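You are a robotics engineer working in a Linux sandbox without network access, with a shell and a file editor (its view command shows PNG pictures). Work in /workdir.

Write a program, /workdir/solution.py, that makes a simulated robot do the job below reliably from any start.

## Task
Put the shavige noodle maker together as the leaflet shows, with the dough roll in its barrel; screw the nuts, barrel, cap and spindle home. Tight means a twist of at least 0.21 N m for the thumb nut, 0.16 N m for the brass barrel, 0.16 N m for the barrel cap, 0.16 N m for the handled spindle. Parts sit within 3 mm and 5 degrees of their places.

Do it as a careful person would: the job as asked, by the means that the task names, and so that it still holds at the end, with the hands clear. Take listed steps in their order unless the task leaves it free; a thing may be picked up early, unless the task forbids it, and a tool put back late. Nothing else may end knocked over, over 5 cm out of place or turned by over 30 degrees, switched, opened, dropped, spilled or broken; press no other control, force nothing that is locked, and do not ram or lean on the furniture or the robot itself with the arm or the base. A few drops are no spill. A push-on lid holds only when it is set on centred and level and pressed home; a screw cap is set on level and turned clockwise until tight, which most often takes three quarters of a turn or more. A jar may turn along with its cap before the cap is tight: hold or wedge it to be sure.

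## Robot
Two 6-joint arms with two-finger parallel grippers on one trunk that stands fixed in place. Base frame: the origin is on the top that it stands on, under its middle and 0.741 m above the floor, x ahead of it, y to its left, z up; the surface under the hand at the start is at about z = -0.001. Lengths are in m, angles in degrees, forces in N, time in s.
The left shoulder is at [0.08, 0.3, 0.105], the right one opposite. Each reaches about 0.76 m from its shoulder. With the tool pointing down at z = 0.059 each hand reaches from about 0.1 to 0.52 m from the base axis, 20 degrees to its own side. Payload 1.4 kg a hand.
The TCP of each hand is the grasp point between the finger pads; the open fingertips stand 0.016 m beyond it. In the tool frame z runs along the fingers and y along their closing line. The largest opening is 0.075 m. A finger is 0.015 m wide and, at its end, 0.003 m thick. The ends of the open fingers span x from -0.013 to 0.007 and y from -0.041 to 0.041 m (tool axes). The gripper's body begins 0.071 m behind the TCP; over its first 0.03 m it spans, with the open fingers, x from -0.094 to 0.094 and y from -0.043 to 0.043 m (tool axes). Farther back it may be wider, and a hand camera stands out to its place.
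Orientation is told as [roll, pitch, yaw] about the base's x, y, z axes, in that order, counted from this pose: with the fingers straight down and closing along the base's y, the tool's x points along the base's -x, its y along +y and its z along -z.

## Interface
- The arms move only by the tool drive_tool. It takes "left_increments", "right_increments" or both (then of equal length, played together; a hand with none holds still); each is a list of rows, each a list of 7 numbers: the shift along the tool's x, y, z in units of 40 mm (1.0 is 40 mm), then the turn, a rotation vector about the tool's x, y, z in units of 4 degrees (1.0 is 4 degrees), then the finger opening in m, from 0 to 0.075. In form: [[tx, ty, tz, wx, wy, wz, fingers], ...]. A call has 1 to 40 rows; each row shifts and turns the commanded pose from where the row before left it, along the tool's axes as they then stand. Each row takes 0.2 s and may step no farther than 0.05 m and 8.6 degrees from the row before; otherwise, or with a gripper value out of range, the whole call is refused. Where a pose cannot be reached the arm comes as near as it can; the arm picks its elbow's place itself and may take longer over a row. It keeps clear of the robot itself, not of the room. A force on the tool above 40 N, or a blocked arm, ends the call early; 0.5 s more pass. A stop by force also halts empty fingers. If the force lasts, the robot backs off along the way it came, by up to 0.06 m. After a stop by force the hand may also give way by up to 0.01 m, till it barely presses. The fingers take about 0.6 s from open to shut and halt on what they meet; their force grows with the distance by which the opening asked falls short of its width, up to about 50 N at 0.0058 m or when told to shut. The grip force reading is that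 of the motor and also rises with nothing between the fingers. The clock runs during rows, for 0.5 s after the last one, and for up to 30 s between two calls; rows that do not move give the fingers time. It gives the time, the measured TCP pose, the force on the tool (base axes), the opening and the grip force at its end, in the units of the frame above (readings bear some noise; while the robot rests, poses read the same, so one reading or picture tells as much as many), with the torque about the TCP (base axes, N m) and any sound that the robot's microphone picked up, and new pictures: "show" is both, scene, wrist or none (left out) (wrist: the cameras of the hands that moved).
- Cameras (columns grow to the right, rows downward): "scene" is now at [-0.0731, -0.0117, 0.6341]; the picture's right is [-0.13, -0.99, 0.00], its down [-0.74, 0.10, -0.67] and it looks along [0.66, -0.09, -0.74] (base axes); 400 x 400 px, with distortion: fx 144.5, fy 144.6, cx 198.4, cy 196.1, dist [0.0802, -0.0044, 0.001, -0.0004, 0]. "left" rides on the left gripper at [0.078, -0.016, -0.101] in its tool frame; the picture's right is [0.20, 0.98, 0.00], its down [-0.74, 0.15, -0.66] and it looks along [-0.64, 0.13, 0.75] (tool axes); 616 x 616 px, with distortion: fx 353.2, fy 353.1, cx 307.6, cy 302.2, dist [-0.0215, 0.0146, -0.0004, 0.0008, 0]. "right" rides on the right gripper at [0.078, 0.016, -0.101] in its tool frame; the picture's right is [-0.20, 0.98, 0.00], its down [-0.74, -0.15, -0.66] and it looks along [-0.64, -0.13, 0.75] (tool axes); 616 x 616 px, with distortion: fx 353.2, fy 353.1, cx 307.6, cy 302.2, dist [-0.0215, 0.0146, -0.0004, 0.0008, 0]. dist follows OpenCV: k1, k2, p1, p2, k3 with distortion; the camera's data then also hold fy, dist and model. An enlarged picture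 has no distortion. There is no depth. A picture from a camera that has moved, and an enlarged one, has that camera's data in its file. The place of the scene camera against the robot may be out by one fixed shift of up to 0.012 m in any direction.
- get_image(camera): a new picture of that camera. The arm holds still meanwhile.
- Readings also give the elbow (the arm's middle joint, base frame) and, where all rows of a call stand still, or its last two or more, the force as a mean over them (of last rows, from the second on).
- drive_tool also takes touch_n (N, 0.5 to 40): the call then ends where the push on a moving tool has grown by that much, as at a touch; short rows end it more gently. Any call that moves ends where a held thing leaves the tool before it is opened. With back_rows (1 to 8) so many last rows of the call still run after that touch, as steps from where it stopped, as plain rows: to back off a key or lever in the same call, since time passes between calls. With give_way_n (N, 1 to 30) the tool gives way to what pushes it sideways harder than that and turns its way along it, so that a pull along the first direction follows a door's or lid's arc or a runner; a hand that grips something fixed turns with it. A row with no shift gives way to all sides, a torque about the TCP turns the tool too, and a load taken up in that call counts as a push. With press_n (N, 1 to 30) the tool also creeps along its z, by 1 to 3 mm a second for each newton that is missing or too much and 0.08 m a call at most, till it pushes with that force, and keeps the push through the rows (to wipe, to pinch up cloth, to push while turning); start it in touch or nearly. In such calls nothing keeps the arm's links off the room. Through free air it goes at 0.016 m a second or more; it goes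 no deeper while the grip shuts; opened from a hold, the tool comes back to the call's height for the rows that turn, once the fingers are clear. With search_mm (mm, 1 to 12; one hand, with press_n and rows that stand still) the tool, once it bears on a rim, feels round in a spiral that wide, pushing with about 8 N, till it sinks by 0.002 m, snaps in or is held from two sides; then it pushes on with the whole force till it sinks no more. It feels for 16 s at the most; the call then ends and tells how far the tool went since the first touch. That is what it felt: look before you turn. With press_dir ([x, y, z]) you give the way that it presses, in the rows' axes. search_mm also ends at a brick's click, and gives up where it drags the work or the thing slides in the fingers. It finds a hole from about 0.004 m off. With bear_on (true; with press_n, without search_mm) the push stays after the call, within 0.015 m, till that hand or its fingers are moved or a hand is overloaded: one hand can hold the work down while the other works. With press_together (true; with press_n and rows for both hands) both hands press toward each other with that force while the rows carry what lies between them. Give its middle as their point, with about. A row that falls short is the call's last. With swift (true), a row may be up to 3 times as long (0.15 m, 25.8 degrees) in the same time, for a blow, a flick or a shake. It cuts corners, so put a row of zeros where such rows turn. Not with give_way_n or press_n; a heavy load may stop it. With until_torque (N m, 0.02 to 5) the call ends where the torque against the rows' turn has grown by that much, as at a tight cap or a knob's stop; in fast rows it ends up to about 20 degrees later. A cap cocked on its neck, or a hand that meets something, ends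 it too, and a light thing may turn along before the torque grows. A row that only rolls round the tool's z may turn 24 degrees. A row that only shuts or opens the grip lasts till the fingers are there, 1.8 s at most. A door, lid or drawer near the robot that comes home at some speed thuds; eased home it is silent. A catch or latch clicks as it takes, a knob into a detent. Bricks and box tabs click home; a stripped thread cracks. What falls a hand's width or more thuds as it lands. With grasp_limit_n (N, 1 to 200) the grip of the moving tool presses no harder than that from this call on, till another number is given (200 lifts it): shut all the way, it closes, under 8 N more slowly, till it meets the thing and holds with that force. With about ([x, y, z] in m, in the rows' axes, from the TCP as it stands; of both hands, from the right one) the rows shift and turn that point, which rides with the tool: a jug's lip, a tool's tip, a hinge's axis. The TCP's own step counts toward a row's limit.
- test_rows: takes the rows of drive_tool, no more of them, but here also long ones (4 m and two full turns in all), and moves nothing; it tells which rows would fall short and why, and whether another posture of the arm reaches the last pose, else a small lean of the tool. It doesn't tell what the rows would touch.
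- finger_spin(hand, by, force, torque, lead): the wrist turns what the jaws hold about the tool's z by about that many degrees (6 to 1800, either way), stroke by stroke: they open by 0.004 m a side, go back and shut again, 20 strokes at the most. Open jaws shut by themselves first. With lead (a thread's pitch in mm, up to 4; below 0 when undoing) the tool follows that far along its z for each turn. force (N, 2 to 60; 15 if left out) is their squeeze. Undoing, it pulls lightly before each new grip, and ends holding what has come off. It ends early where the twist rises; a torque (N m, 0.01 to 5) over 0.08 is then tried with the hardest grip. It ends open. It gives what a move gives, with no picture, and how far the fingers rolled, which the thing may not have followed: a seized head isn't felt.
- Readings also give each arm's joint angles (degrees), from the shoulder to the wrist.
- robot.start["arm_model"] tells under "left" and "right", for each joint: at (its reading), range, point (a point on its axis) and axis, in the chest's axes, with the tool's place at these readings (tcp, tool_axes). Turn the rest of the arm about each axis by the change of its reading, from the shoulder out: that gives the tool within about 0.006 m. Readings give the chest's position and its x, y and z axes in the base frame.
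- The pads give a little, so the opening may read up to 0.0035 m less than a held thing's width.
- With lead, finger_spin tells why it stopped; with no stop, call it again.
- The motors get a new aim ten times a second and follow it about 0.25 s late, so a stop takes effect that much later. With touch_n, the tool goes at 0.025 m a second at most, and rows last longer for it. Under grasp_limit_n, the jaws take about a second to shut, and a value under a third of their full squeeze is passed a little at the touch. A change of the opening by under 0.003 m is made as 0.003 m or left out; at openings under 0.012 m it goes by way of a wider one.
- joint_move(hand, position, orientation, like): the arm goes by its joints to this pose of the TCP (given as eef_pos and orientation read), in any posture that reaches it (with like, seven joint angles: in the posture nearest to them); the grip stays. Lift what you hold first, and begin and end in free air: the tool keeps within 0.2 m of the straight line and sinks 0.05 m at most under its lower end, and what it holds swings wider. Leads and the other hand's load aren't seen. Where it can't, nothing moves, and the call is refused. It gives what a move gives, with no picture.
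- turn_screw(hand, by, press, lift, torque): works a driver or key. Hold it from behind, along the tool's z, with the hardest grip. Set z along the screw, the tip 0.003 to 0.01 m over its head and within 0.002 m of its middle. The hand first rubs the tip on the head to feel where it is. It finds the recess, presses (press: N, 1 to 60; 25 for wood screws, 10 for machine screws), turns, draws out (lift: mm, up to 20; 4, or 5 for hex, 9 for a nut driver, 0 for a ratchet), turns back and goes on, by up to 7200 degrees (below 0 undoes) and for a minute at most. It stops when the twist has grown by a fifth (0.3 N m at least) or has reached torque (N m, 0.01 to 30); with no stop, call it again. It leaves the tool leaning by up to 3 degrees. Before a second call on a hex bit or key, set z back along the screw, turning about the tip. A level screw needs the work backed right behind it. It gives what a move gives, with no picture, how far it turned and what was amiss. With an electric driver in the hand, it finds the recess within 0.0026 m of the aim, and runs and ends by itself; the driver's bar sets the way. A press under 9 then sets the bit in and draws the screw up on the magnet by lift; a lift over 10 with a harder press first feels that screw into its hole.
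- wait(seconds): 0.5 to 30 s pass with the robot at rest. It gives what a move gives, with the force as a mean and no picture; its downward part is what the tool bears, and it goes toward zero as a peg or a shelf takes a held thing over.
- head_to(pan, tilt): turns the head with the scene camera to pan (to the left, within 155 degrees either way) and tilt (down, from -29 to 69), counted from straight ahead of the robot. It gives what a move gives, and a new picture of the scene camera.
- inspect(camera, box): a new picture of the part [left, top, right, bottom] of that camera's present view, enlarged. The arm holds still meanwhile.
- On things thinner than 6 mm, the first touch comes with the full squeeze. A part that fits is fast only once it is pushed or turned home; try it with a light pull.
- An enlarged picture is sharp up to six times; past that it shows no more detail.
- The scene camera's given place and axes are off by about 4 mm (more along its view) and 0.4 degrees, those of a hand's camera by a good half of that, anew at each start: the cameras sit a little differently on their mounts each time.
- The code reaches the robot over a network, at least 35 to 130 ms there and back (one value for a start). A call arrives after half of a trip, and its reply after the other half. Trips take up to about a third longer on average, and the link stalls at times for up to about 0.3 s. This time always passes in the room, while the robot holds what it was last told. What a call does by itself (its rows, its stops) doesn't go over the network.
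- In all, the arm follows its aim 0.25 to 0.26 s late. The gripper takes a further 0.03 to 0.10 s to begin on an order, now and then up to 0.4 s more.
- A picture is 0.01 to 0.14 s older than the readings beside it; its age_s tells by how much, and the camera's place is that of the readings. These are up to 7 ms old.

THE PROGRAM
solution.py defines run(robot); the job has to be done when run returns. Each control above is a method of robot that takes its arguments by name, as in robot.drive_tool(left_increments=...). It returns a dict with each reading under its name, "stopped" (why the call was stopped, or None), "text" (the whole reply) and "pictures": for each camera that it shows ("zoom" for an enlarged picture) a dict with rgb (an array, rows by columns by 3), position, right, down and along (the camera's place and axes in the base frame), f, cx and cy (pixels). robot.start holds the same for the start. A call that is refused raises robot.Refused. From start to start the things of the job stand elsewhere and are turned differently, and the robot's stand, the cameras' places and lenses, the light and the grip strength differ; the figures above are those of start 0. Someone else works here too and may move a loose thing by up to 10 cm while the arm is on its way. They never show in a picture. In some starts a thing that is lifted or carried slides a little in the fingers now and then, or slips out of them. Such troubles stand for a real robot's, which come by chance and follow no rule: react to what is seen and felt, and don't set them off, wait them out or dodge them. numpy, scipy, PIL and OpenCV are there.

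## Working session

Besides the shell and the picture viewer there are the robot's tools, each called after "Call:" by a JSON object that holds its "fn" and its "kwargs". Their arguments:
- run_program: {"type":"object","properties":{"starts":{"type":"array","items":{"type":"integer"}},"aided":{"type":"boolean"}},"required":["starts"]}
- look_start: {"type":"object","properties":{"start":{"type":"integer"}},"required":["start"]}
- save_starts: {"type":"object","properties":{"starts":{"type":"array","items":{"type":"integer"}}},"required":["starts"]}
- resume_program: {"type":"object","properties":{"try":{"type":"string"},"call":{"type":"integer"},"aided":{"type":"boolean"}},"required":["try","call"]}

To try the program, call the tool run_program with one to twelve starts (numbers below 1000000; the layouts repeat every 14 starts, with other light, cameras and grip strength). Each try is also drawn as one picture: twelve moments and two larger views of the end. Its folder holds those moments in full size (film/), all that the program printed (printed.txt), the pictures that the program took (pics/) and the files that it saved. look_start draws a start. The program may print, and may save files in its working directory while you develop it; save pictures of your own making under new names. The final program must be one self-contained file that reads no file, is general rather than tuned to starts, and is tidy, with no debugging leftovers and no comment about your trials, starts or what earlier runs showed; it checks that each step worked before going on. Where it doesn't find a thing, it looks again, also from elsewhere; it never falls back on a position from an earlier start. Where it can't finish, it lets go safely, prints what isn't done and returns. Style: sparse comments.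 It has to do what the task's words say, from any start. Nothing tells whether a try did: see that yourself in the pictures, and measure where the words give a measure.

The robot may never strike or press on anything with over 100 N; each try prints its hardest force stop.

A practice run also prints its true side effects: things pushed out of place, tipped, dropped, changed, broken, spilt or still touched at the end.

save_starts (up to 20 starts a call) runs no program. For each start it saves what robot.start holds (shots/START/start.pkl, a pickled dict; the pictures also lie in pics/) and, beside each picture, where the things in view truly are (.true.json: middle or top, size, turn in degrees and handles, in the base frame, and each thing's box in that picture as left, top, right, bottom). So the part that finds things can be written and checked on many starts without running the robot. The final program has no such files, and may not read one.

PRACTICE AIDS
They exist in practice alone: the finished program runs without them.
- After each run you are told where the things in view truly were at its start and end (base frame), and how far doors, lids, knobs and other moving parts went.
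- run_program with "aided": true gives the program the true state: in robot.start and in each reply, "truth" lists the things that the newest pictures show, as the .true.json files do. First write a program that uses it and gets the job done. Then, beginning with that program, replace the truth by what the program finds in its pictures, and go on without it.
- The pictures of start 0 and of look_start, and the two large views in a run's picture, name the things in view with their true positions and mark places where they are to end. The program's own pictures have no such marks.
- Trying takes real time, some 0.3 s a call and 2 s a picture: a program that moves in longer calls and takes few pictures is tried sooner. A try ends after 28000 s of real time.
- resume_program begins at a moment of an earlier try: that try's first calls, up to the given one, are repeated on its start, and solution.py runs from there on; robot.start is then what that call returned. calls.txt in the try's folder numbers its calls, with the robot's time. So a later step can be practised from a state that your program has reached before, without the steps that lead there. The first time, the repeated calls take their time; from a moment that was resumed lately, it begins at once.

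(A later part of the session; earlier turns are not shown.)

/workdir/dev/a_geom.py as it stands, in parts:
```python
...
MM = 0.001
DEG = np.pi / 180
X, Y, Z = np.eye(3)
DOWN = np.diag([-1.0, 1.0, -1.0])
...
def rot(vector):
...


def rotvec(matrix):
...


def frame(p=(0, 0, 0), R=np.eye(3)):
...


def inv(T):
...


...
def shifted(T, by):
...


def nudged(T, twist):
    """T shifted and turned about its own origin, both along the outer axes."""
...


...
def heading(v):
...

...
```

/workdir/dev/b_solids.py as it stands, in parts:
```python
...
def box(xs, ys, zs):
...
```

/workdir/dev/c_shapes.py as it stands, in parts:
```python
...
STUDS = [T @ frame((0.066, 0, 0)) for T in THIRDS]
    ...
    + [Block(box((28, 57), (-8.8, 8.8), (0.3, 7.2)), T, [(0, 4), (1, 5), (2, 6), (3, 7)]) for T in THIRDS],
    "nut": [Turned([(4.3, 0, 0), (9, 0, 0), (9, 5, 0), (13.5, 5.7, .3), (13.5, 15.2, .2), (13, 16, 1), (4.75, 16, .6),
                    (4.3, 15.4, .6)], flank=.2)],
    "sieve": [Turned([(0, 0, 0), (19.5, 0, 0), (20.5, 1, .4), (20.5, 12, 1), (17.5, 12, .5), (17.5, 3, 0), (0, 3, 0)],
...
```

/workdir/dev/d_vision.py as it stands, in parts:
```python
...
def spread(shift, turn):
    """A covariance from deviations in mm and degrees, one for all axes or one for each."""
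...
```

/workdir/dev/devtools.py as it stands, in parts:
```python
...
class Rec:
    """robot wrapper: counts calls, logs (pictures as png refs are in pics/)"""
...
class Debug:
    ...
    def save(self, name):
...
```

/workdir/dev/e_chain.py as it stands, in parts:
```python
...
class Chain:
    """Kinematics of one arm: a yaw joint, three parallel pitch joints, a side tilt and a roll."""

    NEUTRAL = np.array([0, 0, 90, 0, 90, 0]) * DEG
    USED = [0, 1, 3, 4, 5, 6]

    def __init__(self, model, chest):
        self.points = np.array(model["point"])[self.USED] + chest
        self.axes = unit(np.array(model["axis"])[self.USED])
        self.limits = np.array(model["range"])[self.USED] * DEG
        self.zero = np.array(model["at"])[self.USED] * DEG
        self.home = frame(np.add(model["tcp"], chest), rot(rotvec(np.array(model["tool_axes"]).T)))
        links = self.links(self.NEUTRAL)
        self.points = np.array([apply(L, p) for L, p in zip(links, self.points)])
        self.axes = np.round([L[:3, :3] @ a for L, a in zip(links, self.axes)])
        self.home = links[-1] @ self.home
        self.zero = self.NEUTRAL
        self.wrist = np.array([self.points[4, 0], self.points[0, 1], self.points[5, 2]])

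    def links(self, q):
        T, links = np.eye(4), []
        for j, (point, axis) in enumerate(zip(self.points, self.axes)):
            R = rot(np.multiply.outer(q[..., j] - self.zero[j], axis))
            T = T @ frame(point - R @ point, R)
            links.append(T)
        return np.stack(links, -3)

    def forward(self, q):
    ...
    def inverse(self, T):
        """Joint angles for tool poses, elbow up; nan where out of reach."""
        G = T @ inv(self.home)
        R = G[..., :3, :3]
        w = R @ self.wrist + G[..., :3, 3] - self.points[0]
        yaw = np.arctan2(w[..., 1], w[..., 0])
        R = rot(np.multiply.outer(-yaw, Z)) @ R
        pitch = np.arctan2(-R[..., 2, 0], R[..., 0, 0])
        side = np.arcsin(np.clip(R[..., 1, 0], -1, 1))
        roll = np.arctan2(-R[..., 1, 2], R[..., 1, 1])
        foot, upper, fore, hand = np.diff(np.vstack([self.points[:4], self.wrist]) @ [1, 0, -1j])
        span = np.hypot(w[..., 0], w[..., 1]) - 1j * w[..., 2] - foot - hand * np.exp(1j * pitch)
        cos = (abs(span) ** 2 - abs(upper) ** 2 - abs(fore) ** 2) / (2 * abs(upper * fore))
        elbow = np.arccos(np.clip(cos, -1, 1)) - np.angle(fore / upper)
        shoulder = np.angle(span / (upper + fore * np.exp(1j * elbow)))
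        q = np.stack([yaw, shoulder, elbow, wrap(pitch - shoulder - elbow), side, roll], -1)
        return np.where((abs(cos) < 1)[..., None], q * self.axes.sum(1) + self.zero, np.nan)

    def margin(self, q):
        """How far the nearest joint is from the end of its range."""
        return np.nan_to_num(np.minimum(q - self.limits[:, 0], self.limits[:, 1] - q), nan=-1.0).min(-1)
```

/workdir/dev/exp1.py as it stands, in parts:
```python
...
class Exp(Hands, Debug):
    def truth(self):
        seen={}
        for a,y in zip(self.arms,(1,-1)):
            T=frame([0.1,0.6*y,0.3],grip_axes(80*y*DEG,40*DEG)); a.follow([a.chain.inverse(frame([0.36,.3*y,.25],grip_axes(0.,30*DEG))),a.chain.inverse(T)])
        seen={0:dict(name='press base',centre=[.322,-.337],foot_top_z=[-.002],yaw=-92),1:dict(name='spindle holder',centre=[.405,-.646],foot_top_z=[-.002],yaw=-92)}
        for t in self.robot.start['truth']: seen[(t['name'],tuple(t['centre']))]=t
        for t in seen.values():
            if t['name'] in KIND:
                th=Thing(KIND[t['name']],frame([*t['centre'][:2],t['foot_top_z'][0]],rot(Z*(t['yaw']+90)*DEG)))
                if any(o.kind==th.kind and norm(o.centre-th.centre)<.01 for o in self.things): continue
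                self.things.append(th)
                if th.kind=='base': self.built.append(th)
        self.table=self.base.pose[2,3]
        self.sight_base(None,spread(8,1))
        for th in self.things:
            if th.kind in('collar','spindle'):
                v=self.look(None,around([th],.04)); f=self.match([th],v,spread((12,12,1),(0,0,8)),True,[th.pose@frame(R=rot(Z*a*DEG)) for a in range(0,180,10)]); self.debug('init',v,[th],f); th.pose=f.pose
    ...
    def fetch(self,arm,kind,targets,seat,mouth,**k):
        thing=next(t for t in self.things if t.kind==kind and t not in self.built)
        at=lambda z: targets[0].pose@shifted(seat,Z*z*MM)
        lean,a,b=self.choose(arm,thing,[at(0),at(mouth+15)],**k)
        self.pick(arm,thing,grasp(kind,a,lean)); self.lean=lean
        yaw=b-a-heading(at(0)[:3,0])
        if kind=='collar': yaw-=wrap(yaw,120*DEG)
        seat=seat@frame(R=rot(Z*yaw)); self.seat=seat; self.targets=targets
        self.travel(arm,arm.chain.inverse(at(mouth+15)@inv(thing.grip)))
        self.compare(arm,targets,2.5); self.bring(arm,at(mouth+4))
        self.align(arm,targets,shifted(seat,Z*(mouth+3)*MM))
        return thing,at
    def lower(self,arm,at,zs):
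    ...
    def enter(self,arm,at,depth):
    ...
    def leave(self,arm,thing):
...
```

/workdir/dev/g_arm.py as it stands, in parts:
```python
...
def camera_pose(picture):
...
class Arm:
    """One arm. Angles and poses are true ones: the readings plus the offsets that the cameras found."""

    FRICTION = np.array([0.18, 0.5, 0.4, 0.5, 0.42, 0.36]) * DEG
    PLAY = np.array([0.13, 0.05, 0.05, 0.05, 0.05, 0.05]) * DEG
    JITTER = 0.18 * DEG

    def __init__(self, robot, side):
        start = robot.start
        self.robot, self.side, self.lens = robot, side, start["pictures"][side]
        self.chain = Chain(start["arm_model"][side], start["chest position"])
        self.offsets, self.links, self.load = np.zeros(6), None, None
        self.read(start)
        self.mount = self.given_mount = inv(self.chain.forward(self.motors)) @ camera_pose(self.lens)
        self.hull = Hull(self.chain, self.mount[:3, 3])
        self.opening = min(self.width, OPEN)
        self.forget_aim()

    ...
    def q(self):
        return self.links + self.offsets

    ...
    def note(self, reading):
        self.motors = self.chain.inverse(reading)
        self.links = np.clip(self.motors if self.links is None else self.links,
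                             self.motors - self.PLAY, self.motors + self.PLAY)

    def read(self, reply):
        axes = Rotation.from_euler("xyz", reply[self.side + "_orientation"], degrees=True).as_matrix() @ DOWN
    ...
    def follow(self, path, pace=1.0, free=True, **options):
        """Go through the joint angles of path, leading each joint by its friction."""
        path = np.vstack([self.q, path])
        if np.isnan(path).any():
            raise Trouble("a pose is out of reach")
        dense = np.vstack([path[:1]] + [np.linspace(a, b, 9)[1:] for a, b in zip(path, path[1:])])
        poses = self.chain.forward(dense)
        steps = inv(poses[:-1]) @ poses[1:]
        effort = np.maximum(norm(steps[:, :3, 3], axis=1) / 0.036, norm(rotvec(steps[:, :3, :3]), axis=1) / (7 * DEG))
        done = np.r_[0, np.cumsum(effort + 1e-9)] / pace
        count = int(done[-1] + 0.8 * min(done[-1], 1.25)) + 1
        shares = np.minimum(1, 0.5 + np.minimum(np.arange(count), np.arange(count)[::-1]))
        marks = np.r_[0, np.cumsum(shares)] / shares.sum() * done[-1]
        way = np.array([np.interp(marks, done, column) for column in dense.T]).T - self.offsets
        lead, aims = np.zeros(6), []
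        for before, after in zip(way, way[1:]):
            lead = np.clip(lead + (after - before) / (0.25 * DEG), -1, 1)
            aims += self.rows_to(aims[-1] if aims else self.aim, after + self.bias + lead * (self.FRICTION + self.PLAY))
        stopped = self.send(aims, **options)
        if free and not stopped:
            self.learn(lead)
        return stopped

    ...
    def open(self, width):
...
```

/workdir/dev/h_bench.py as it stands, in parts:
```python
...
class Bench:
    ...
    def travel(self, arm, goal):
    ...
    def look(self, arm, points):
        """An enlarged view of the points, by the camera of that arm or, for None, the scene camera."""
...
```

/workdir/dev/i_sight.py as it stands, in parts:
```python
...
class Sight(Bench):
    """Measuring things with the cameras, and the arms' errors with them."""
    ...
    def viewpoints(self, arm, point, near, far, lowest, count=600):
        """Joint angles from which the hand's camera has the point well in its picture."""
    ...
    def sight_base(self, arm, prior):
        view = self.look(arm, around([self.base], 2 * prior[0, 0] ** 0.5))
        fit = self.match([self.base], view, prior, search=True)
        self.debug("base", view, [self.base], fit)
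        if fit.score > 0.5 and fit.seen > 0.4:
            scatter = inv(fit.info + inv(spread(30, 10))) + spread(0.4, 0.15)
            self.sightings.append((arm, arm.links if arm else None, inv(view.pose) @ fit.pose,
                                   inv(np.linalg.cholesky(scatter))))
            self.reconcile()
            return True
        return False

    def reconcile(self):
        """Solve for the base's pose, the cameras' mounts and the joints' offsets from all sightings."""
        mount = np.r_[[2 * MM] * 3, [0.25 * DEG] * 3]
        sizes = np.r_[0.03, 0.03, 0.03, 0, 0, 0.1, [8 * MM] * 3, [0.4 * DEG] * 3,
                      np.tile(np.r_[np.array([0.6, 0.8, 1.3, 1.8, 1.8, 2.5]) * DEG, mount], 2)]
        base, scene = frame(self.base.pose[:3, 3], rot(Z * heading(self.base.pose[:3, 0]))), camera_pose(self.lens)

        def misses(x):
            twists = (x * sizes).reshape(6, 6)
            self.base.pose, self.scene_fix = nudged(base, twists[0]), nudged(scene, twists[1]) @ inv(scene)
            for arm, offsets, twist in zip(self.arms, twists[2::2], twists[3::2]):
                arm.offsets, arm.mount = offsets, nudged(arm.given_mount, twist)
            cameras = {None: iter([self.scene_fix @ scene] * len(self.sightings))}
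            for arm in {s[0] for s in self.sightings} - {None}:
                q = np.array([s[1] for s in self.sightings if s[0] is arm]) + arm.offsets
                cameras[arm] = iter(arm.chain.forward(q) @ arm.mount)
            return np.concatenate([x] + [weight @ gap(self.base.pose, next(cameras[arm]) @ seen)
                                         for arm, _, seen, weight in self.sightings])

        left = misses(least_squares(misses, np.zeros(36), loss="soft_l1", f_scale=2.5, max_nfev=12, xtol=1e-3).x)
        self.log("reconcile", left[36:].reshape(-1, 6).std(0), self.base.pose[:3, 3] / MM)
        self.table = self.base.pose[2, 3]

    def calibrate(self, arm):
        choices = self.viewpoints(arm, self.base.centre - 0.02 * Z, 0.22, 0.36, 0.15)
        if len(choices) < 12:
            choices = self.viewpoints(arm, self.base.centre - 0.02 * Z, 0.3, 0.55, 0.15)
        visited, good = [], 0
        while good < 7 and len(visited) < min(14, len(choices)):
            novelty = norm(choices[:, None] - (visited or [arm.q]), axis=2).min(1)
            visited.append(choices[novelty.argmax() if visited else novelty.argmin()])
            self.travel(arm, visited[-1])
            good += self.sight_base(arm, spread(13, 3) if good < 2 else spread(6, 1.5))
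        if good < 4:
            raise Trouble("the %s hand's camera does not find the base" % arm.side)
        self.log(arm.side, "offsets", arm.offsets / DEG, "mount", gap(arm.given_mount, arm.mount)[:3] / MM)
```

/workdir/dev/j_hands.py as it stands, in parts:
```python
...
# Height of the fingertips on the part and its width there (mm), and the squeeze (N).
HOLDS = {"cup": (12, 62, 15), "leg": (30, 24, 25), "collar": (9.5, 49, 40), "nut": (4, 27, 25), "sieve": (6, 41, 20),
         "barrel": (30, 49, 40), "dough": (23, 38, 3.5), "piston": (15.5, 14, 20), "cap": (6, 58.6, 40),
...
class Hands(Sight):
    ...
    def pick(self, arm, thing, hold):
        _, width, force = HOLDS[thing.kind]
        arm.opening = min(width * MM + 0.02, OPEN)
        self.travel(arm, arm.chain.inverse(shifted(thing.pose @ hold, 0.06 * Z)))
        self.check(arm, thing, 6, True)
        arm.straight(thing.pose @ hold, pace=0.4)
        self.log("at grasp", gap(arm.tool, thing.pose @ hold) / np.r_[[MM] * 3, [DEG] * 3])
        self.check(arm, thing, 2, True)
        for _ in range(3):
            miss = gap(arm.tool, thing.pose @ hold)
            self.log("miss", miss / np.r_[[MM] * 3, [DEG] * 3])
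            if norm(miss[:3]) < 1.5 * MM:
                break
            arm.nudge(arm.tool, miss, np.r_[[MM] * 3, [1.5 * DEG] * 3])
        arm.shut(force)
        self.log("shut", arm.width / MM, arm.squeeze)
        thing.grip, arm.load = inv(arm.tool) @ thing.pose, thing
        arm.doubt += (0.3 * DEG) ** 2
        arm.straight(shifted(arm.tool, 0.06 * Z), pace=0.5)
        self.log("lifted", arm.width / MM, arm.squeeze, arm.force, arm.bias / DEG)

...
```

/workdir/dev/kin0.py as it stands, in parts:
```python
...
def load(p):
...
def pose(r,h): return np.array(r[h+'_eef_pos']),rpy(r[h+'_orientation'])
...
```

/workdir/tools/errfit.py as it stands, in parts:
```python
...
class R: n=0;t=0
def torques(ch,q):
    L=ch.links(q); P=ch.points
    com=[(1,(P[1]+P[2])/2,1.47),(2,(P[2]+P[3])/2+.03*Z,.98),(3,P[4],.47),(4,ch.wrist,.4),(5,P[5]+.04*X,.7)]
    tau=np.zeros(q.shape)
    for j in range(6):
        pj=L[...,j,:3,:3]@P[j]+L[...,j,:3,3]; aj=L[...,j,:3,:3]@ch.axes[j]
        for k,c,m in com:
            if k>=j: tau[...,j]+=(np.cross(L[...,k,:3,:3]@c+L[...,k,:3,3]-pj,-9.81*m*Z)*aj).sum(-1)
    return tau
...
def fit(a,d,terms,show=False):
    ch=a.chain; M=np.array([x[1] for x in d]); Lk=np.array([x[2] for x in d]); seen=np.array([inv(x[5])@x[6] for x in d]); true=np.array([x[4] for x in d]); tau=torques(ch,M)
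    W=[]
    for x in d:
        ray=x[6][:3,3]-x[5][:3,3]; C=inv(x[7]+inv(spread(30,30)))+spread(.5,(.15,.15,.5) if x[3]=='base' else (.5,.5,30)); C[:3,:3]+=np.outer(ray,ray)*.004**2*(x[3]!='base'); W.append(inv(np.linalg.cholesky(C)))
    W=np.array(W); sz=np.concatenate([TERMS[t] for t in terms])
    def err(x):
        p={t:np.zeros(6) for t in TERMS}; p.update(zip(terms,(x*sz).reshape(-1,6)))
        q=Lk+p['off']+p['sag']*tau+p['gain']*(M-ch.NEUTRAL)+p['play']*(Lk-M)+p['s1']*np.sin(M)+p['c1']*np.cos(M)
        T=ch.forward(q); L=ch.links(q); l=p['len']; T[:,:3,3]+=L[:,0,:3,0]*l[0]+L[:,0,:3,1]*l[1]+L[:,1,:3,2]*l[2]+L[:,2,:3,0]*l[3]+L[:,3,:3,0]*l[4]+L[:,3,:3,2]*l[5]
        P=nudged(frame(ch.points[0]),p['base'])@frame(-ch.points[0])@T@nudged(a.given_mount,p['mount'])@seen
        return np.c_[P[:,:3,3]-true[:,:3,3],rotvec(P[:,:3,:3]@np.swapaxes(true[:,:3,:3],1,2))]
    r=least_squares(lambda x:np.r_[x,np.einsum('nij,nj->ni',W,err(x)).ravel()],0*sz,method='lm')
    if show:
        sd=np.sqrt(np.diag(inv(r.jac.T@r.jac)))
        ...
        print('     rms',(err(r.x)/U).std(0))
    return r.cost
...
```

```bash
cd /workdir/tools; python3 - <<'EOF'
from errfit import *
for st,a,d in sets:
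    print(st,a.side,fit(a,d,['off','mount','base','sag','play'],True))
print(torques(a.chain,np.array([x[1] for x in d])).mean(0),torques(a.chain,np.array([x[1] for x in d])).std(0))
for st in (10,7,3):
    D=[x for x in pickle.load(open(f'/workdir/runs/011_start{st}/data.pkl','rb')) if x[0]=='scene']
    print(st,[(x[3],round(x[-1],2),np.round((x[6][:3,3]-x[4][:3,3])*1e3).tolist()) for x in D])
EOF
```

```text
     off [ 0.09  0.1  -1.59  2.75  1.33 -1.01] +- [0.95 0.14 0.55 0.26 0.04 0.32]
     mount [ 0.7  -2.37 -0.25 -0.21 -0.02  0.04] +- [0.35 0.69 1.08 0.07 0.08 0.29]
     base [12.81  4.   -3.08  0.31 -1.22  0.01] +- [0.17 0.15 1.24 0.04 0.07 0.95]
     sag [0.   0.07 0.35 0.24 1.39 0.  ] +- [0.   0.01 0.07 0.14 0.38 0.  ]
     play [ 0.71 -0.4  -0.84 -0.45 -0.53 -0.33] +- [0.27 0.66 0.48 0.66 0.57 1.4 ]
     rms [0.78 0.96 1.71 0.16 0.19 0.1 ]
10 right 95.57744586090291
     off [-0.16 -0.39  0.97  0.33 -0.76  2.07] +- [0.95 0.27 0.43 0.21 0.07 0.32]
     mount [-4.52  0.18  4.5   0.03  0.31 -0.01] +- [0.32 0.66 0.99 0.07 0.07 0.29]
     base [ 5.78  2.31 -1.55  0.25 -1.12  0.02] +- [0.36 0.34 1.04 0.18 0.12 0.95]
     sag [-0.    0.07  0.    0.63  1.2  -0.  ] +- [0.   0.01 0.05 0.1  0.36 0.  ]
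     play [ 0.06  0.47 -0.79 -0.91 -0.46  0.03] +- [0.15 0.64 0.54 0.48 0.78 1.39]
     rms [0.69 1.11 1.4  0.2  0.24 0.4 ]
7 left 94.30419389434054
     off [-0.01 -0.1  -0.15 -5.16  0.4  -2.38] +- [0.95 0.2  0.5  0.21 0.05 0.31]
     mount [-0.78  0.27  4.31 -0.02  0.36 -0.03] +- [0.33 0.67 0.86 0.06 0.07 0.29]
     base [-19.33   2.72   3.08  -0.16  -0.95  -0.  ] +- [0.25 0.22 1.12 0.09 0.09 0.95]
     sag [-0.    0.07  0.12  0.54  1.59 -0.  ] +- [0.   0.01 0.07 0.1  0.3  0.  ]
     play [ 0.09  0.03 -0.28  0.26 -0.18  0.76] +- [0.14 0.49 0.43 0.42 0.5  1.48]
     rms [1.04 1.11 1.49 0.19 0.23 0.75]
7 right 136.67158684547942
     off [ 0.59 -0.76 -0.46  1.49  2.43  2.72] +- [0.95 0.32 0.59 0.25 0.06 0.32]
     mount [-2.86  0.98  3.63 -0.02  0.15 -0.04] +- [0.37 0.68 1.09 0.07 0.08 0.29]
     base [ 4.95 -0.72 -3.28 -0.   -0.71 -0.07] +- [0.42 0.39 1.3  0.22 0.13 0.95]
     sag [ 0.    0.06  0.06  0.6   1.62 -0.  ] +- [0.   0.01 0.08 0.12 0.41 0.  ]
     play [-0.08 -0.2  -1.13 -0.59 -0.77 -0.59] +- [0.15 0.48 0.43 0.48 0.56 1.36]
     rms [0.72 1.22 1.5  0.21 0.16 0.21]
3 left 84.51365526768556
     off [-0.58  0.18  0.07 -0.24 -2.09 -0.28] +- [0.95 0.17 0.63 0.25 0.04 0.31]
     mount [-2.13  0.13  6.76  0.04  0.02 -0.01] +- [0.32 0.66 0.88 0.06 0.07 0.29]
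     base [-1.08 -1.57 -0.1  -0.1  -1.04 -0.06] +- [0.2  0.2  1.21 0.06 0.09 0.95]
     sag [-0.    0.06 -0.04  0.68  1.45 -0.  ] +- [0.   0.01 0.09 0.13 0.3  0.  ]
     play [-0.31 -0.24 -0.42 -0.25  0.11  0.12] +- [0.18 0.7  0.53 0.42 0.55 1.35]
     rms [0.95 1.14 1.58 0.23 0.2  0.4 ]
3 right 115.31384990700947
[ 0.    5.79  5.68  0.57 -0.01  0.  ] [0.   2.84 0.33 0.34 0.17 0.  ]
10 [('cup', np.float64(0.71), [5.0, 6.0, 3.0]), ('leg', np.float64(0.91), [6.0, 3.0, -2.0]), ('leg', np.float64(0.9), [6.0, 3.0, 1.0]), ('leg', np.float64(0.89), [7.0, 2.0, -2.0]), ('sieve', np.float64(0.22), [3.0, -12.0, 5.0]), ('piston', np.float64(0.49), [5.0, 4.0, 2.0]), ('nut', np.float64(0.92), [0.0, 2.0, 11.0]), ('nut', np.float64(0.92), [1.0, 3.0, 12.0]), ('nut', np.float64(0.26), [2.0, -20.0, 16.0]), ('cap', np.float64(0.18), [8.0, -10.0, 14.0]), ('base', np.float64(0.81), [6.0, 2.0, 1.0])]
7 [('cup', np.float64(0.83), [1.0, 4.0, 7.0]), ('leg', np.float64(0.93), [3.0, 6.0, -1.0]), ('leg', np.float64(0.93), [3.0, 6.0, 4.0]), ('leg', np.float64(0.9), [2.0, 4.0, 4.0]), ('sieve', np.float64(0.89), [-1.0, 6.0, 11.0]), ('nut', np.float64(0.93), [-4.0, 3.0, 17.0]), ('nut', np.float64(0.92), [-3.0, 2.0, 17.0]), ('nut', np.float64(0.93), [-3.0, 2.0, 19.0]), ('cap', np.float64(0.86), [2.0, 4.0, 7.0]), ('piston', np.float64(0.65), [1.0, 3.0, 7.0]), ('base', np.float64(0.86), [-1.0, 5.0, 10.0])]
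3 [('cup', np.float64(0.83), [-0.0, -3.0, 4.0]), ('leg', np.float64(0.92), [2.0, -3.0, 2.0]), ('leg', np.float64(0.91), [2.0, -1.0, 3.0]), ('leg', np.float64(0.9), [2.0, -2.0, 2.0]), ('sieve', np.float64(0.88), [-3.0, -1.0, 10.0]), ('piston', np.float64(0.78), [1.0, -4.0, 3.0]), ('nut', np.float64(0.92), [-4.0, -5.0, 15.0]), ('nut', np.float64(0.93), [-4.0, -3.0, 16.0]), ('nut', np.float64(0.91), [-4.0, -6.0, 16.0]), ('cap', np.float64(0.85), [-0.0, -4.0, 5.0]), ('base', np.float64(0.87), [-1.0, -3.0, 6.0])]
```

```bash
cd /workdir/tools; cat > errfit2.py <<'EOF'
from errfit import *
kinds=['base','leg','nut','cap','piston','cup','sieve']; S=[]
for st,a,d in sets:
    ch=a.chain; M=np.array([x[1] for x in d]); Lk=np.array([x[2] for x in d]); W=[]
    for x in d:
        ray=x[6][:3,3]-x[5][:3,3]; C=inv(x[7]+inv(spread(30,30)))+spread(.5,(.12,.12,.5) if x[3]=='base' else (.3,.3,30)); C[:3,:3]+=np.outer(ray,ray)*.002**2*(x[3]!='base'); W.append(inv(np.linalg.cholesky(C)))
    S.append((a,M,Lk,np.array([inv(x[5])@x[6] for x in d]),np.array([x[4] for x in d]),torques(ch,M),np.array(W),np.array([kinds.index(x[3]) for x in d])))
per=np.r_[[.01*DEG]+[2*DEG]*5,[4*MM]*3,[.3*DEG]*3,[10*MM]*3,[1*DEG]*3]
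sh=np.r_[0,.5*DEG,.5*DEG,2*DEG,2*DEG,0,[1.]*6,0,[.02]*6]
sz=np.r_[np.tile(per,5),sh]
def errs(x):
    x=x*sz; sag,play,sc=x[90:96],x[96:102],x[102:]; out=[]
    for p,(a,M,Lk,seen,true,tau,W,k) in zip(x[:90].reshape(5,3,6),S):
        ch=a.chain; seen=seen.copy(); seen[:,:3,3]*=1+sc[k,None]
        P=nudged(frame(ch.points[0]),p[2])@frame(-ch.points[0])@ch.forward(Lk+p[0]+sag*tau+play*(Lk-M))@nudged(a.given_mount,p[1])@seen
        out.append(np.c_[P[:,:3,3]-true[:,:3,3],rotvec(P[:,:3,:3]@np.swapaxes(true[:,:3,:3],1,2))])
    return np.vstack(out)
W=np.concatenate([s[6] for s in S])
r=least_squares(lambda x:np.r_[x,np.einsum('nij,nj->ni',W,errs(x)).ravel()],0*sz,method='lm'); x=r.x*sz; sd=np.sqrt(np.diag(inv(r.jac.T@r.jac)))*sz
for p in list(x[:90].reshape(5,3,6))+[sd[:18].reshape(3,6)]: print(p[0]/DEG,p[1]/U,p[2]/U)
print('sag',x[90:96]/DEG,sd[90:96]/DEG,'play',x[96:102],sd[96:102],'scale%',x[102:]*100); print(r.cost,(errs(r.x)/U).std(0))
EOF
python3 errfit2.py
```

```text
[ 0.    0.28  0.18  2.21  1.32 -1.  ] [ 1.54 -2.47 -1.57 -0.21 -0.09  0.01] [12.95  3.93 -1.41  0.32 -1.15  0.1 ]
[-0.   -0.2  -0.1   0.89 -0.71  1.92] [-3.63 -0.05  3.33  0.01  0.15 -0.04] [ 6.09  2.11 -2.58  0.32 -0.92  0.13]
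[-0.   -0.3   0.03 -5.13  0.44 -2.44] [-0.24  0.42  1.83 -0.07  0.28 -0.06] [-18.56   2.9    2.01  -0.37  -0.63   0.  ]
[ 0.   -0.63 -0.7   1.53  2.52  2.56] [-2.32  0.34  1.02 -0.1   0.06 -0.06] [ 5.65 -0.84 -3.53  0.03 -0.44 -0.73]
[-0.   -0.01 -0.8  -0.01 -2.05 -0.45] [-1.73  0.7   4.53  0.11 -0.02 -0.02] [-0.54 -1.67 -1.62 -0.18 -0.69 -0.59]
[0.01 0.08 0.24 0.16 0.04 0.31] [0.27 0.67 0.47 0.05 0.06 0.29] [0.14 0.13 0.71 0.03 0.06 0.04]
sag [0.   0.05 0.11 0.34 1.01 0.  ] [0.   0.   0.03 0.04 0.13 0.  ] play [ 0.07 -0.3  -0.57 -0.31 -0.46  0.06] [0.07 0.22 0.19 0.2  0.25 0.6 ] scale% [ 0.   -0.32  2.06  0.05  0.78 -0.31  0.88]
291.5481919348992 [0.63 0.49 0.35 0.14 0.17 0.89]
```

```bash
cd /workdir/tools; python3 - <<'EOF'
s=open('errfit2.py').read()
s=s.replace("kinds=[","""def torques(ch,q):
    L=ch.links(q); P=np.einsum('njab,jb->nja',L[...,:3,:3],ch.points)+L[...,:3,3]; A=np.einsum('njab,jb->nja',L[...,:3,:3],ch.axes)
    return (np.cross(Z,P[:,5:]-P)*A).sum(-1)
kinds=[""").replace("0,.5*DEG,.5*DEG,2*DEG,2*DEG,0","0,5*DEG,5*DEG,20*DEG,40*DEG,0")
s+='''
SH=r.x[90:].copy()
for i,(a,M,Lk,seen,true,tau,Wi,k) in enumerate(S):
    sag,play,sc=x[90:96],x[96:102],x[102:]; ch=a.chain; seen=seen.copy(); seen[:,:3,3]*=1+sc[k,None]
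    pr=np.r_[np.array([.01,.4,.6,2.5,2,2])*DEG,[2.3*MM]*3,[.2*DEG]*3,[12*MM]*3,[.7*DEG]*3]
    def e(p):
        p=(p*pr).reshape(3,6); P=nudged(frame(ch.points[0]),p[2])@frame(-ch.points[0])@ch.forward(Lk+p[0]+sag*tau+play*(Lk-M))@nudged(a.given_mount,p[1])@seen
        return np.c_[P[:,:3,3]-true[:,:3,3],rotvec(P[:,:3,:3]@np.swapaxes(true[:,:3,:3],1,2))]
    m=k==0; rr=least_squares(lambda p:np.r_[p,np.einsum('nij,nj->ni',Wi[m],e(p)[m]).ravel()],0*pr,method='lm')
    print(m.sum(),np.sqrt(((e(rr.x)[~m]/U)**2).mean(0)),abs(e(rr.x)[~m]/U).max(0)[:3],((rr.x*pr)[6:9]-x[18*i+6:18*i+9])/MM)
'''
exec(s)
EOF
```

```text
[ 0.    0.13  0.61  2.2   1.32 -0.99] [ 1.49 -2.48 -1.97 -0.21 -0.08  0.01] [12.95  3.94 -1.42  0.32 -1.16  0.1 ]
[-0.   -0.38  0.3   0.91 -0.73  1.93] [-3.69 -0.06  2.91  0.01  0.16 -0.04] [ 6.11  2.17 -2.74  0.34 -0.94  0.13]
[ 0.   -0.44  0.42 -5.12  0.44 -2.43] [-0.27  0.41  1.4  -0.07  0.29 -0.06] [-18.53   2.85   1.88  -0.36  -0.64   0.02]
[ 0.   -0.81 -0.31  1.55  2.52  2.57] [-2.4   0.33  0.61 -0.1   0.07 -0.06] [ 5.69 -0.8  -3.76  0.04 -0.43 -0.74]
[-0.   -0.16 -0.39 -0.02 -2.05 -0.45] [-1.74  0.7   4.16  0.12 -0.02 -0.02] [-0.54 -1.71 -1.64 -0.17 -0.69 -0.59]
[0.01 0.09 0.22 0.16 0.04 0.31] [0.27 0.67 0.46 0.05 0.06 0.29] [0.14 0.13 0.71 0.03 0.06 0.04]
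sag [ 0.    1.73  0.96  4.56 13.11  0.  ] [0.   0.11 0.46 0.69 1.85 0.  ] play [ 0.1  -0.35 -0.61 -0.3  -0.42  0.09] [0.07 0.22 0.19 0.2  0.25 0.6 ] scale% [ 0.   -0.3   2.09  0.07  0.83 -0.28  0.9 ]
305.78534723069424 [0.64 0.51 0.36 0.15 0.17 0.88]
6 [2.65 2.27 1.2  0.28 0.24 0.15] [4.73 4.06 2.68] [0.65 0.01 2.19]
8 [1.21 1.26 0.79 0.17 0.16 0.86] [2.48 2.39 1.45] [ 0.71  0.28 -0.08]
8 [2.21 1.73 0.76 0.18 0.24 1.8 ] [3.91 3.21 1.72] [ 0.35 -0.33  0.91]
6 [1.12 1.39 1.04 0.17 0.11 0.41] [2.12 2.41 2.98] [ 1.   -0.13 -0.59]
8 [1.48 0.89 0.56 0.15 0.2  0.88] [2.79 2.59 1.05] [ 0.17 -0.1   0.13]
```

```bash
cd /workdir/dev; python3 - <<'EOF'
import re
def sub(f,a,b,n=1):
    s=open(f).read(); assert a in s,(f,a); open(f,'w').write(s.replace(a,b))
sub('e_chain.py','''        self.points = np.array(model["point"])''','''        self.stand = np.eye(4)
        self.points = np.array(model["point"])''')
sub('e_chain.py','T, links = np.eye(4), []','T, links = self.stand, []')
sub('e_chain.py','G = T @ inv(self.home)','G = inv(self.stand) @ T @ inv(self.home)')
sub('e_chain.py','''    USED = [0, 1, 3, 4, 5, 6]
''','''    USED = [0, 1, 3, 4, 5, 6]
    FLEX = np.array([0, 1.7, 1.0, 4.6, 13, 0]) * DEG
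''')
sub('e_chain.py','''    def margin(self''','''    def droop(self, q):
        """How far the hand's weight bends each joint beyond its reading."""
        links = self.links(q)[..., :3, :]
        points = np.einsum("...jab,jb->...ja", links[..., :3], self.points) + links[..., 3]
        axes = np.einsum("...jab,jb->...ja", links[..., :3], self.axes)
        return self.FLEX * (np.cross(Z, points[..., 5:, :] - points) * axes).sum(-1)

    def margin(self''')
sub('g_arm.py','[0.13, 0.05, 0.05, 0.05, 0.05, 0.05]','[0.14, 0.035, 0.025, 0.035, 0.03, 0.05]')
sub('g_arm.py','return self.links + self.offsets','return self.links + self.offsets + self.sag')
sub('g_arm.py','''self.motors + self.PLAY)
''','''self.motors + self.PLAY)
        self.sag = self.chain.droop(self.links)
''')
sub('g_arm.py','''for column in dense.T]).T - self.offsets
''','''for column in dense.T]).T
        way -= self.offsets + self.chain.droop(way)
''')
sub('i_sight.py','arm.links if arm else None','arm.links + arm.sag if arm else None')
s=open('i_sight.py').read(); a=s.index('    def reconcile'); b=s.index('            cameras = {None')
s=s[:a]+'''    def reconcile(self):
        """Solve for the poses of base, scene camera and arms, the joints' offsets and the cameras' mounts."""
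        arm_sizes = [np.array([12, 5, 3, 0.4, 0.8, 0.5]) * TWIST, np.array([0, 0.4, 0.6, 2.5, 2, 2]) * DEG,
                     np.array([2.3, 2, 2.5, 0.2, 0.2, 0.2]) * TWIST]
        sizes = np.array([(30, 30, 30, 0, 0, 6) * TWIST, (6, 6, 6, 0.3, 0.3, 0.3) * TWIST] + 2 * arm_sizes)
        base, scene = frame(self.base.pose[:3, 3], rot(Z * heading(self.base.pose[:3, 0]))), camera_pose(self.lens)

        def misses(x):
            twists = x.reshape(sizes.shape) * sizes
            self.base.pose, self.scene_fix = nudged(base, twists[0]), nudged(scene, twists[1]) @ inv(scene)
            for arm, (stand, offsets, mount) in zip(self.arms, (twists[2:5], twists[5:])):
                arm.offsets, arm.mount = offsets, nudged(arm.given_mount, mount)
                arm.chain.stand = nudged(frame(arm.chain.points[0]), stand) @ frame(-arm.chain.points[0])
'''+s[b:]
s=s.replace('np.zeros(36), loss="soft_l1", f_scale=2.5, max_nfev=12, xtol=1e-3)','np.zeros(sizes.size), method="lm", xtol=1e-4)').replace('left[36:]','left[48:]')
s=s.replace("0.22, 0.36, 0.15)\n        if len(choices) < 12:\n            choices = self.viewpoints(arm, self.base.centre - 0.02 * Z, 0.3, 0.55, 0.15)","0.21, 0.5, 0.15, 1500)").replace('good < 7','good < 8')
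open('i_sight.py','w').write(s)
sub('a_geom.py','X, Y, Z =','TWIST = np.array([MM, MM, MM, DEG, DEG, DEG])\nX, Y, Z =')
sub('j_hands.py','np.r_[[MM] * 3, [DEG] * 3]','TWIST')
sub('c_shapes.py','''(4.3, 0, 0), (9, 0, 0), (9, 5, 0), (13.5, 5.7, .3), (13.5, 15.2, .2), (13, 16, 1), (4.75, 16, .6),
                    (4.3, 15.4, .6)''','''(4.4, 0, 0), (9, 0, 0), (9, 5, 0), (13.8, 5.5, .3), (13.8, 15.2, .2), (13.27, 16, 1), (4.85, 16, .6),
                    (4.4, 15.4, .6)''')
s=open('f_body.py').read()
for a,b in (('14.3','16'),('-12.4','-10.7'),(', -0.5)',', 1.2)'),('-53.5','-52')): s=s.replace(a,b)
open('f_body.py','w').write(s)
sub('j_hands.py','"cup": (12,','"cup": (17,')
sub('exp1.py',"centre=[.405,-.646]","centre=[.439,-.654]")
sub('exp1.py',"if th.kind in('collar','spindle'):","if th.kind in('collar',):")
sub('exp1.py',"        self.travel(arm,arm.chain.inverse(at(mouth+15)@inv(thing.grip)))","        self.travel(arm,arm.chain.inverse(at(max(mouth+15,95*(kind=='cup')))@inv(thing.grip)))")
EOF
cat > ../solution.py <<'EOF'
import sys; sys.path.insert(0,'/workdir/dev')
from exp1 import *
def run(robot):
    e=Exp(Rec(robot)); e.truth(); arm=e.arms[1]
    e.calibrate(arm); e.save('cal')
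    for q in e.viewpoints(arm,np.array([.405,-.646,.04]),.15,.22,.1)[:4]:
        e.travel(arm,q); e.look(arm,np.array(box((.35,.47),(-.7,-.59),(0,.08))))
    B=[e.base]
    th,at=e.fetch(arm,'cup',B,frame(Z*.012),4); e.enter(arm,at,8); e.leave(arm,th)
    for S in STUDS:
        th,at=e.fetch(arm,'leg',B,shifted(S,Z*.012),83); e.enter(arm,at,9); e.lower(arm,at,(65,0)); e.leave(arm,th)
    e.save('legs')
    th,at=e.fetch(arm,'collar',B,frame(Z*.072),23); e.enter(arm,at,9); e.lower(arm,at,(8,-1)); e.leave(arm,th)
    e.save('collar')
EOF
```

```text
(no output)
```

Call:
{"fn": "run_program", "kwargs": {"starts": [10], "aided": true}}

```text
start 10: the program crashed; ended at 69 s after 34 calls; force stops 0; side effects: none; picture: runs/012_start10/film.png
truly, at the start (base frame, m): steel catch cup middle [0.058, -0.578, 0.013], turned -86.0 degrees; teak leg middle [0.243, -0.066, 0.028], turned 138.0 degrees; teak leg middle [0.42, -0.02, 0.028], turned -164.0 degrees; teak leg middle [0.222, -0.191, 0.028], turned 34.0 degrees; three-armed collar middle [0.424, -0.134, 0.008], turned -13.0 degrees; noodle sieve middle [0.211, -0.526, 0.004], turned 36.0 degrees; steamed dough roll middle [0.446, -0.312, 0.016], turned -173.0 degrees; teak piston middle [0.16, -0.649, 0.011], turned -163.0 degrees; thumb nut middle [0.251, -0.015, 0.006], turned 111.0 degrees; thumb nut middle [0.168, -0.1, 0.006], turned -85.0 degrees; thumb nut middle [0.155, -0.446, 0.006], turned -122.0 degrees; brass barrel middle [0.321, -0.475, 0.036], turned 100.0 degrees; barrel cap middle [0.291, -0.581, 0.019], turned 82.0 degrees; handled spindle middle [0.405, -0.646, 0.037], turned -2.0 degrees; chilli powder cup middle [0.411, 0.215, 0.018], turned 88.0 degrees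; round spice tin middle [0.341, 0.372, 0.031], turned -92.0 degrees
truly, at the end (base frame, m): steel catch cup middle [0.058, -0.578, 0.013], turned -86.0 degrees; teak leg middle [0.243, -0.066, 0.028], turned 138.0 degrees; teak leg middle [0.42, -0.02, 0.028], turned -164.0 degrees; teak leg middle [0.222, -0.191, 0.028], turned 34.0 degrees; three-armed collar middle [0.424, -0.134, 0.008], turned -13.0 degrees; noodle sieve middle [0.211, -0.526, 0.004], turned 36.0 degrees; steamed dough roll middle [0.446, -0.312, 0.016], turned -173.0 degrees; teak piston middle [0.16, -0.649, 0.011], turned -163.0 degrees; thumb nut middle [0.251, -0.015, 0.006], turned 111.0 degrees; thumb nut middle [0.168, -0.1, 0.006], turned -85.0 degrees; brass barrel middle [0.321, -0.475, 0.036], turned 100.0 degrees; barrel cap middle [0.291, -0.581, 0.019], turned 82.0 degrees; handled spindle middle [0.405, -0.646, 0.037], turned -2.0 degrees; tiffin tin middle [0.029, -0.818, 0.022], turned 88.0 degrees; tiffin tin middle [0.181, -0.822, 0.022], turned 88.0 degrees; press base middle [0.322, -0.337, 0.046], turned -92.0 degrees
Traceback (most recent call last):
  File "solution.py", line 9, in run
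    th,at=e.fetch(arm,'cup',B,frame(Z*.012),4); e.enter(arm,at,8); e.leave(arm,th)
          ~~~~~~~^^^^^^^^^^^^^^^^^^^^^^^^^^^^^
  File "/workdir/dev/exp1.py", line 42, in fetch
    self.pick(arm,thing,grasp(kind,a,lean)); self.lean=lean
    ~~~~~~~~~^^^^^^^^^^^^^^^^^^^^^^^^^^^^^^
  File "/workdir/dev/j_hands.py", line 42, in pick
    self.check(arm, thing, 6, True)
    ~~~~~~~~~~^^^^^^^^^^^^^^^^^^^^^
  File "/workdir/dev/j_hands.py", line 35, in check
    raise Trouble("the %s is not where it was" % thing.kind)
a_geom.Trouble: the cup is not where it was
```

```bash
cd /workdir; tail -n +18 runs/012_start10/log.txt | cut -c1-200 | head -130
```

```text
26 54s    base base score 0.27 seen 0.89 [-13.59   2.37 -14.29   0.75   0.32   1.01]
28 56s    base base score 0.29 seen 0.84 [-11.98  -8.1  -12.29   0.19  -0.42  -0.04]
30 60s    base base score 0.39 seen 0.87 [-21.08  -4.64  -1.79  -1.06   0.8    0.05]
32 63s    base base score 0.31 seen 0.89 [-9.44 -6.66 -6.82 -0.46 -0.56  0.26]
32 63s right offsets [ 0.    0.56 -7.05  9.54  1.26  0.74] mount [  4.45  -4.24 -12.3 ]
32 63s SAVE cal
32 63s choose cup 0.0 (26, 0, np.float64(-7.86043657410503)) [ 7  2  1  0 -3 -3 -2 -2 -3  1  0  6 -9 -9 -9 -9 -9 -9 -9 -9 -9 -9 -9  6  7  2  1  0 -3 -3 -2 -2 -3  1  0  6]
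34 69s    check cup score 0.13 seen 1.00 [-3.9   2.23 -0.37  0.49 -0.78  0.  ]
```

```bash
cd /workdir; head -18 runs/012_start10/log.txt | cut -c1-200; N=8 python3 tools/show.py 012_start10 4 300 base_
```

```text
3 8s    base base score 0.79 seen 1.00 [ 4.29  4.38 -0.8   0.21  0.21  0.61]
3 8s reconcile [0. 0. 0. 0. 0. 0.] [ 327.67 -334.41   -1.19]
4 8s    init collar score 0.82 seen 1.00 [  2.36 -13.39  -0.09   0.     0.    -0.03]
6 12s    base base score 0.81 seen 0.99 [  2.71 -10.75   3.27  -0.62  -1.66  -1.05]
6 12s reconcile [0.05 0.04 0.   0.12 0.25 0.06] [ 325.92 -336.61   -1.72]
8 17s    base base score 0.77 seen 1.00 [-10.22   1.61  -0.34   0.36  -0.52  -0.04]
8 17s reconcile [0.94 0.3  1.61 0.27 0.84 0.31] [ 323.94 -335.26   -2.1 ]
10 23s    base base score 0.34 seen 1.00 [-16.06  -4.74  -9.52  -0.35  -0.28   0.6 ]
12 27s    base base score 0.84 seen 0.76 [-18.05  -4.76  -5.54   0.31   1.96   0.38]
12 27s reconcile [4.09 0.72 4.21 1.06 1.61 1.26] [ 321.51 -341.03   10.23]
14 34s    base base score 0.55 seen 0.93 [-21.27   0.54  -3.25  -0.57   0.52   0.05]
14 34s reconcile [11.77  5.26  1.87  1.39  2.4   1.5 ] [ 318.63 -336.66   31.86]
16 38s    base base score 0.30 seen 1.00 [ -4.92  -3.15 -10.71   0.19  -1.37   0.63]
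18 42s    base base score 0.36 seen 0.84 [-13.89  -6.56  -5.91   0.54  -0.49  -0.36]
20 45s    base base score 0.13 seen 1.00 [-13.08  -5.42  -7.48   1.15   0.24   1.29]
22 48s    base base score 0.44 seen 0.86 [-18.19  -3.11  -2.84  -0.47   0.42   0.05]
24 52s    base base score 0.37 seen 0.78 [-14.79  -6.21  -5.48   0.44  -0.47   0.28]
26 54s    base base score 0.27 seen 0.89 [-13.59   2.37 -14.29   0.75   0.32   1.01]
```

View /workdir/v/a.png

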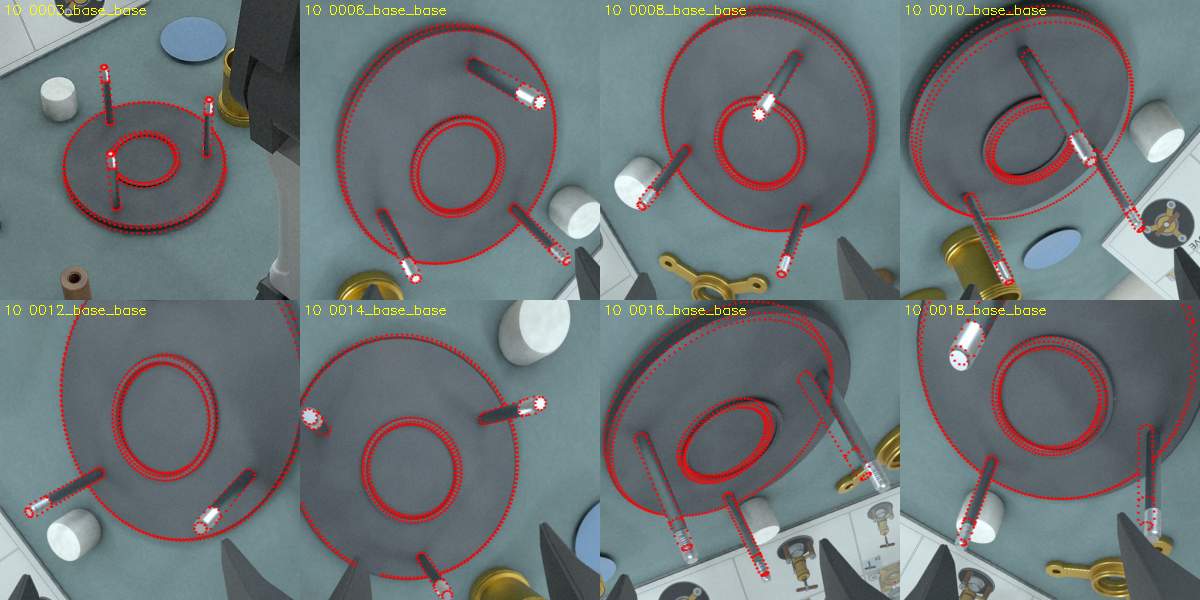

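```bash
cd /workdir; cat > tools/ed.py <<'EOF'
def sub(f,a,b):
    f='/workdir/dev/'+f; s=open(f).read(); assert a in s,(f,a); open(f,'w').write(s.replace(a,b))
def between(f,a,b,new):
    f='/workdir/dev/'+f; s=open(f).read(); i=s.index(a); j=s.index(b,i+1) if b else len(s); open(f,'w').write(s[:i]+new+s[j:])
EOF
sed -i 's/self.motors = self.chain.inverse(reading)/self.motors = self.chain.inverse(self.chain.stand @ reading)/; s/inv(self.chain.forward(self.motors))/inv(self.chain.forward(self.motors))/' dev/g_arm.py; sed -i 's/,.15,.22,.1)\[:4\]/,.17,.26,.1,3000)[:4]/' solution.py
```

```text
(no output)
```

Call:
{"fn": "run_program", "kwargs": {"starts": [10], "aided": true}}

```text
start 10: the program crashed; ended at 108 s after 65 calls; force stops 0; side effects: none; picture: runs/013_start10/film.png
truly, at the start (base frame, m): steel catch cup middle [0.058, -0.578, 0.013], turned -86.0 degrees; teak leg middle [0.243, -0.066, 0.028], turned 138.0 degrees; teak leg middle [0.42, -0.02, 0.028], turned -164.0 degrees; teak leg middle [0.222, -0.191, 0.028], turned 34.0 degrees; three-armed collar middle [0.424, -0.134, 0.008], turned -13.0 degrees; noodle sieve middle [0.211, -0.526, 0.004], turned 36.0 degrees; steamed dough roll middle [0.446, -0.312, 0.016], turned -173.0 degrees; teak piston middle [0.16, -0.649, 0.011], turned -163.0 degrees; thumb nut middle [0.251, -0.015, 0.006], turned 111.0 degrees; thumb nut middle [0.168, -0.1, 0.006], turned -85.0 degrees; thumb nut middle [0.155, -0.446, 0.006], turned -122.0 degrees; brass barrel middle [0.321, -0.475, 0.036], turned 100.0 degrees; barrel cap middle [0.291, -0.581, 0.019], turned 82.0 degrees; handled spindle middle [0.405, -0.646, 0.037], turned -2.0 degrees; chilli powder cup middle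 [0.411, 0.215, 0.018], turned 88.0 degrees; round spice tin middle [0.341, 0.372, 0.031], turned -92.0 degrees
truly, at the end (base frame, m): steel catch cup middle [0.321, -0.337, 0.025], turned 9.0 degrees; teak leg middle [0.388, -0.339, 0.04], turned 69.0 degrees; teak leg middle [0.42, -0.02, 0.028], turned -164.0 degrees; teak leg middle [0.222, -0.191, 0.028], turned 34.0 degrees; three-armed collar middle [0.424, -0.134, 0.008], turned -13.0 degrees; noodle sieve middle [0.211, -0.526, 0.004], turned 36.0 degrees; steamed dough roll middle [0.446, -0.312, 0.016], turned -173.0 degrees; teak piston middle [0.16, -0.649, 0.011], turned -163.0 degrees; thumb nut middle [0.251, -0.015, 0.006], turned 111.0 degrees; thumb nut middle [0.168, -0.1, 0.006], turned -85.0 degrees; brass barrel middle [0.321, -0.475, 0.036], turned 100.0 degrees; barrel cap middle [0.291, -0.581, 0.019], turned 82.0 degrees; press base middle [0.322, -0.337, 0.046], turned -92.0 degrees; blue saucer middle [0.443, -0.501, 0.0], turned 88.0 degrees; leaflet middle [0.629, -0.294, 0.131], turned -89.0 degrees; spindle holder middle [0.439, -0.654, 0.016], turned 80.0 degrees
Traceback (most recent call last):
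  File "solution.py", line 11, in run
    th,at=e.fetch(arm,'leg',B,shifted(S,Z*.012),83); e.enter(arm,at,9); e.lower(arm,at,(65,0)); e.leave(arm,th)
          ~~~~~~~^^^^^^^^^^^^^^^^^^^^^^^^^^^^^^^^^^
  File "/workdir/dev/exp1.py", line 42, in fetch
    self.pick(arm,thing,grasp(kind,a,lean)); self.lean=lean
    ~~~~~~~~~^^^^^^^^^^^^^^^^^^^^^^^^^^^^^^
  File "/workdir/dev/j_hands.py", line 41, in pick
    self.travel(arm, arm.chain.inverse(shifted(thing.pose @ hold, 0.06 * Z)))
    ~~~~~~~~~~~^^^^^^^^^^^^^^^^^^^^^^^^^^^^^^^^^^^^^^^^^^^^^^^^^^^^^^^^^^^^^^
  File "/workdir/dev/h_bench.py", line 97, in travel
    return arm.follow(self.route(arm, goal))
                      ~~~~~~~~~~^^^^^^^^^^^
  File "/workdir/dev/h_bench.py", line 94, in route
    raise Trouble("no clear way for the %s arm" % arm.side)
a_geom.Trouble: no clear way for the right arm
```

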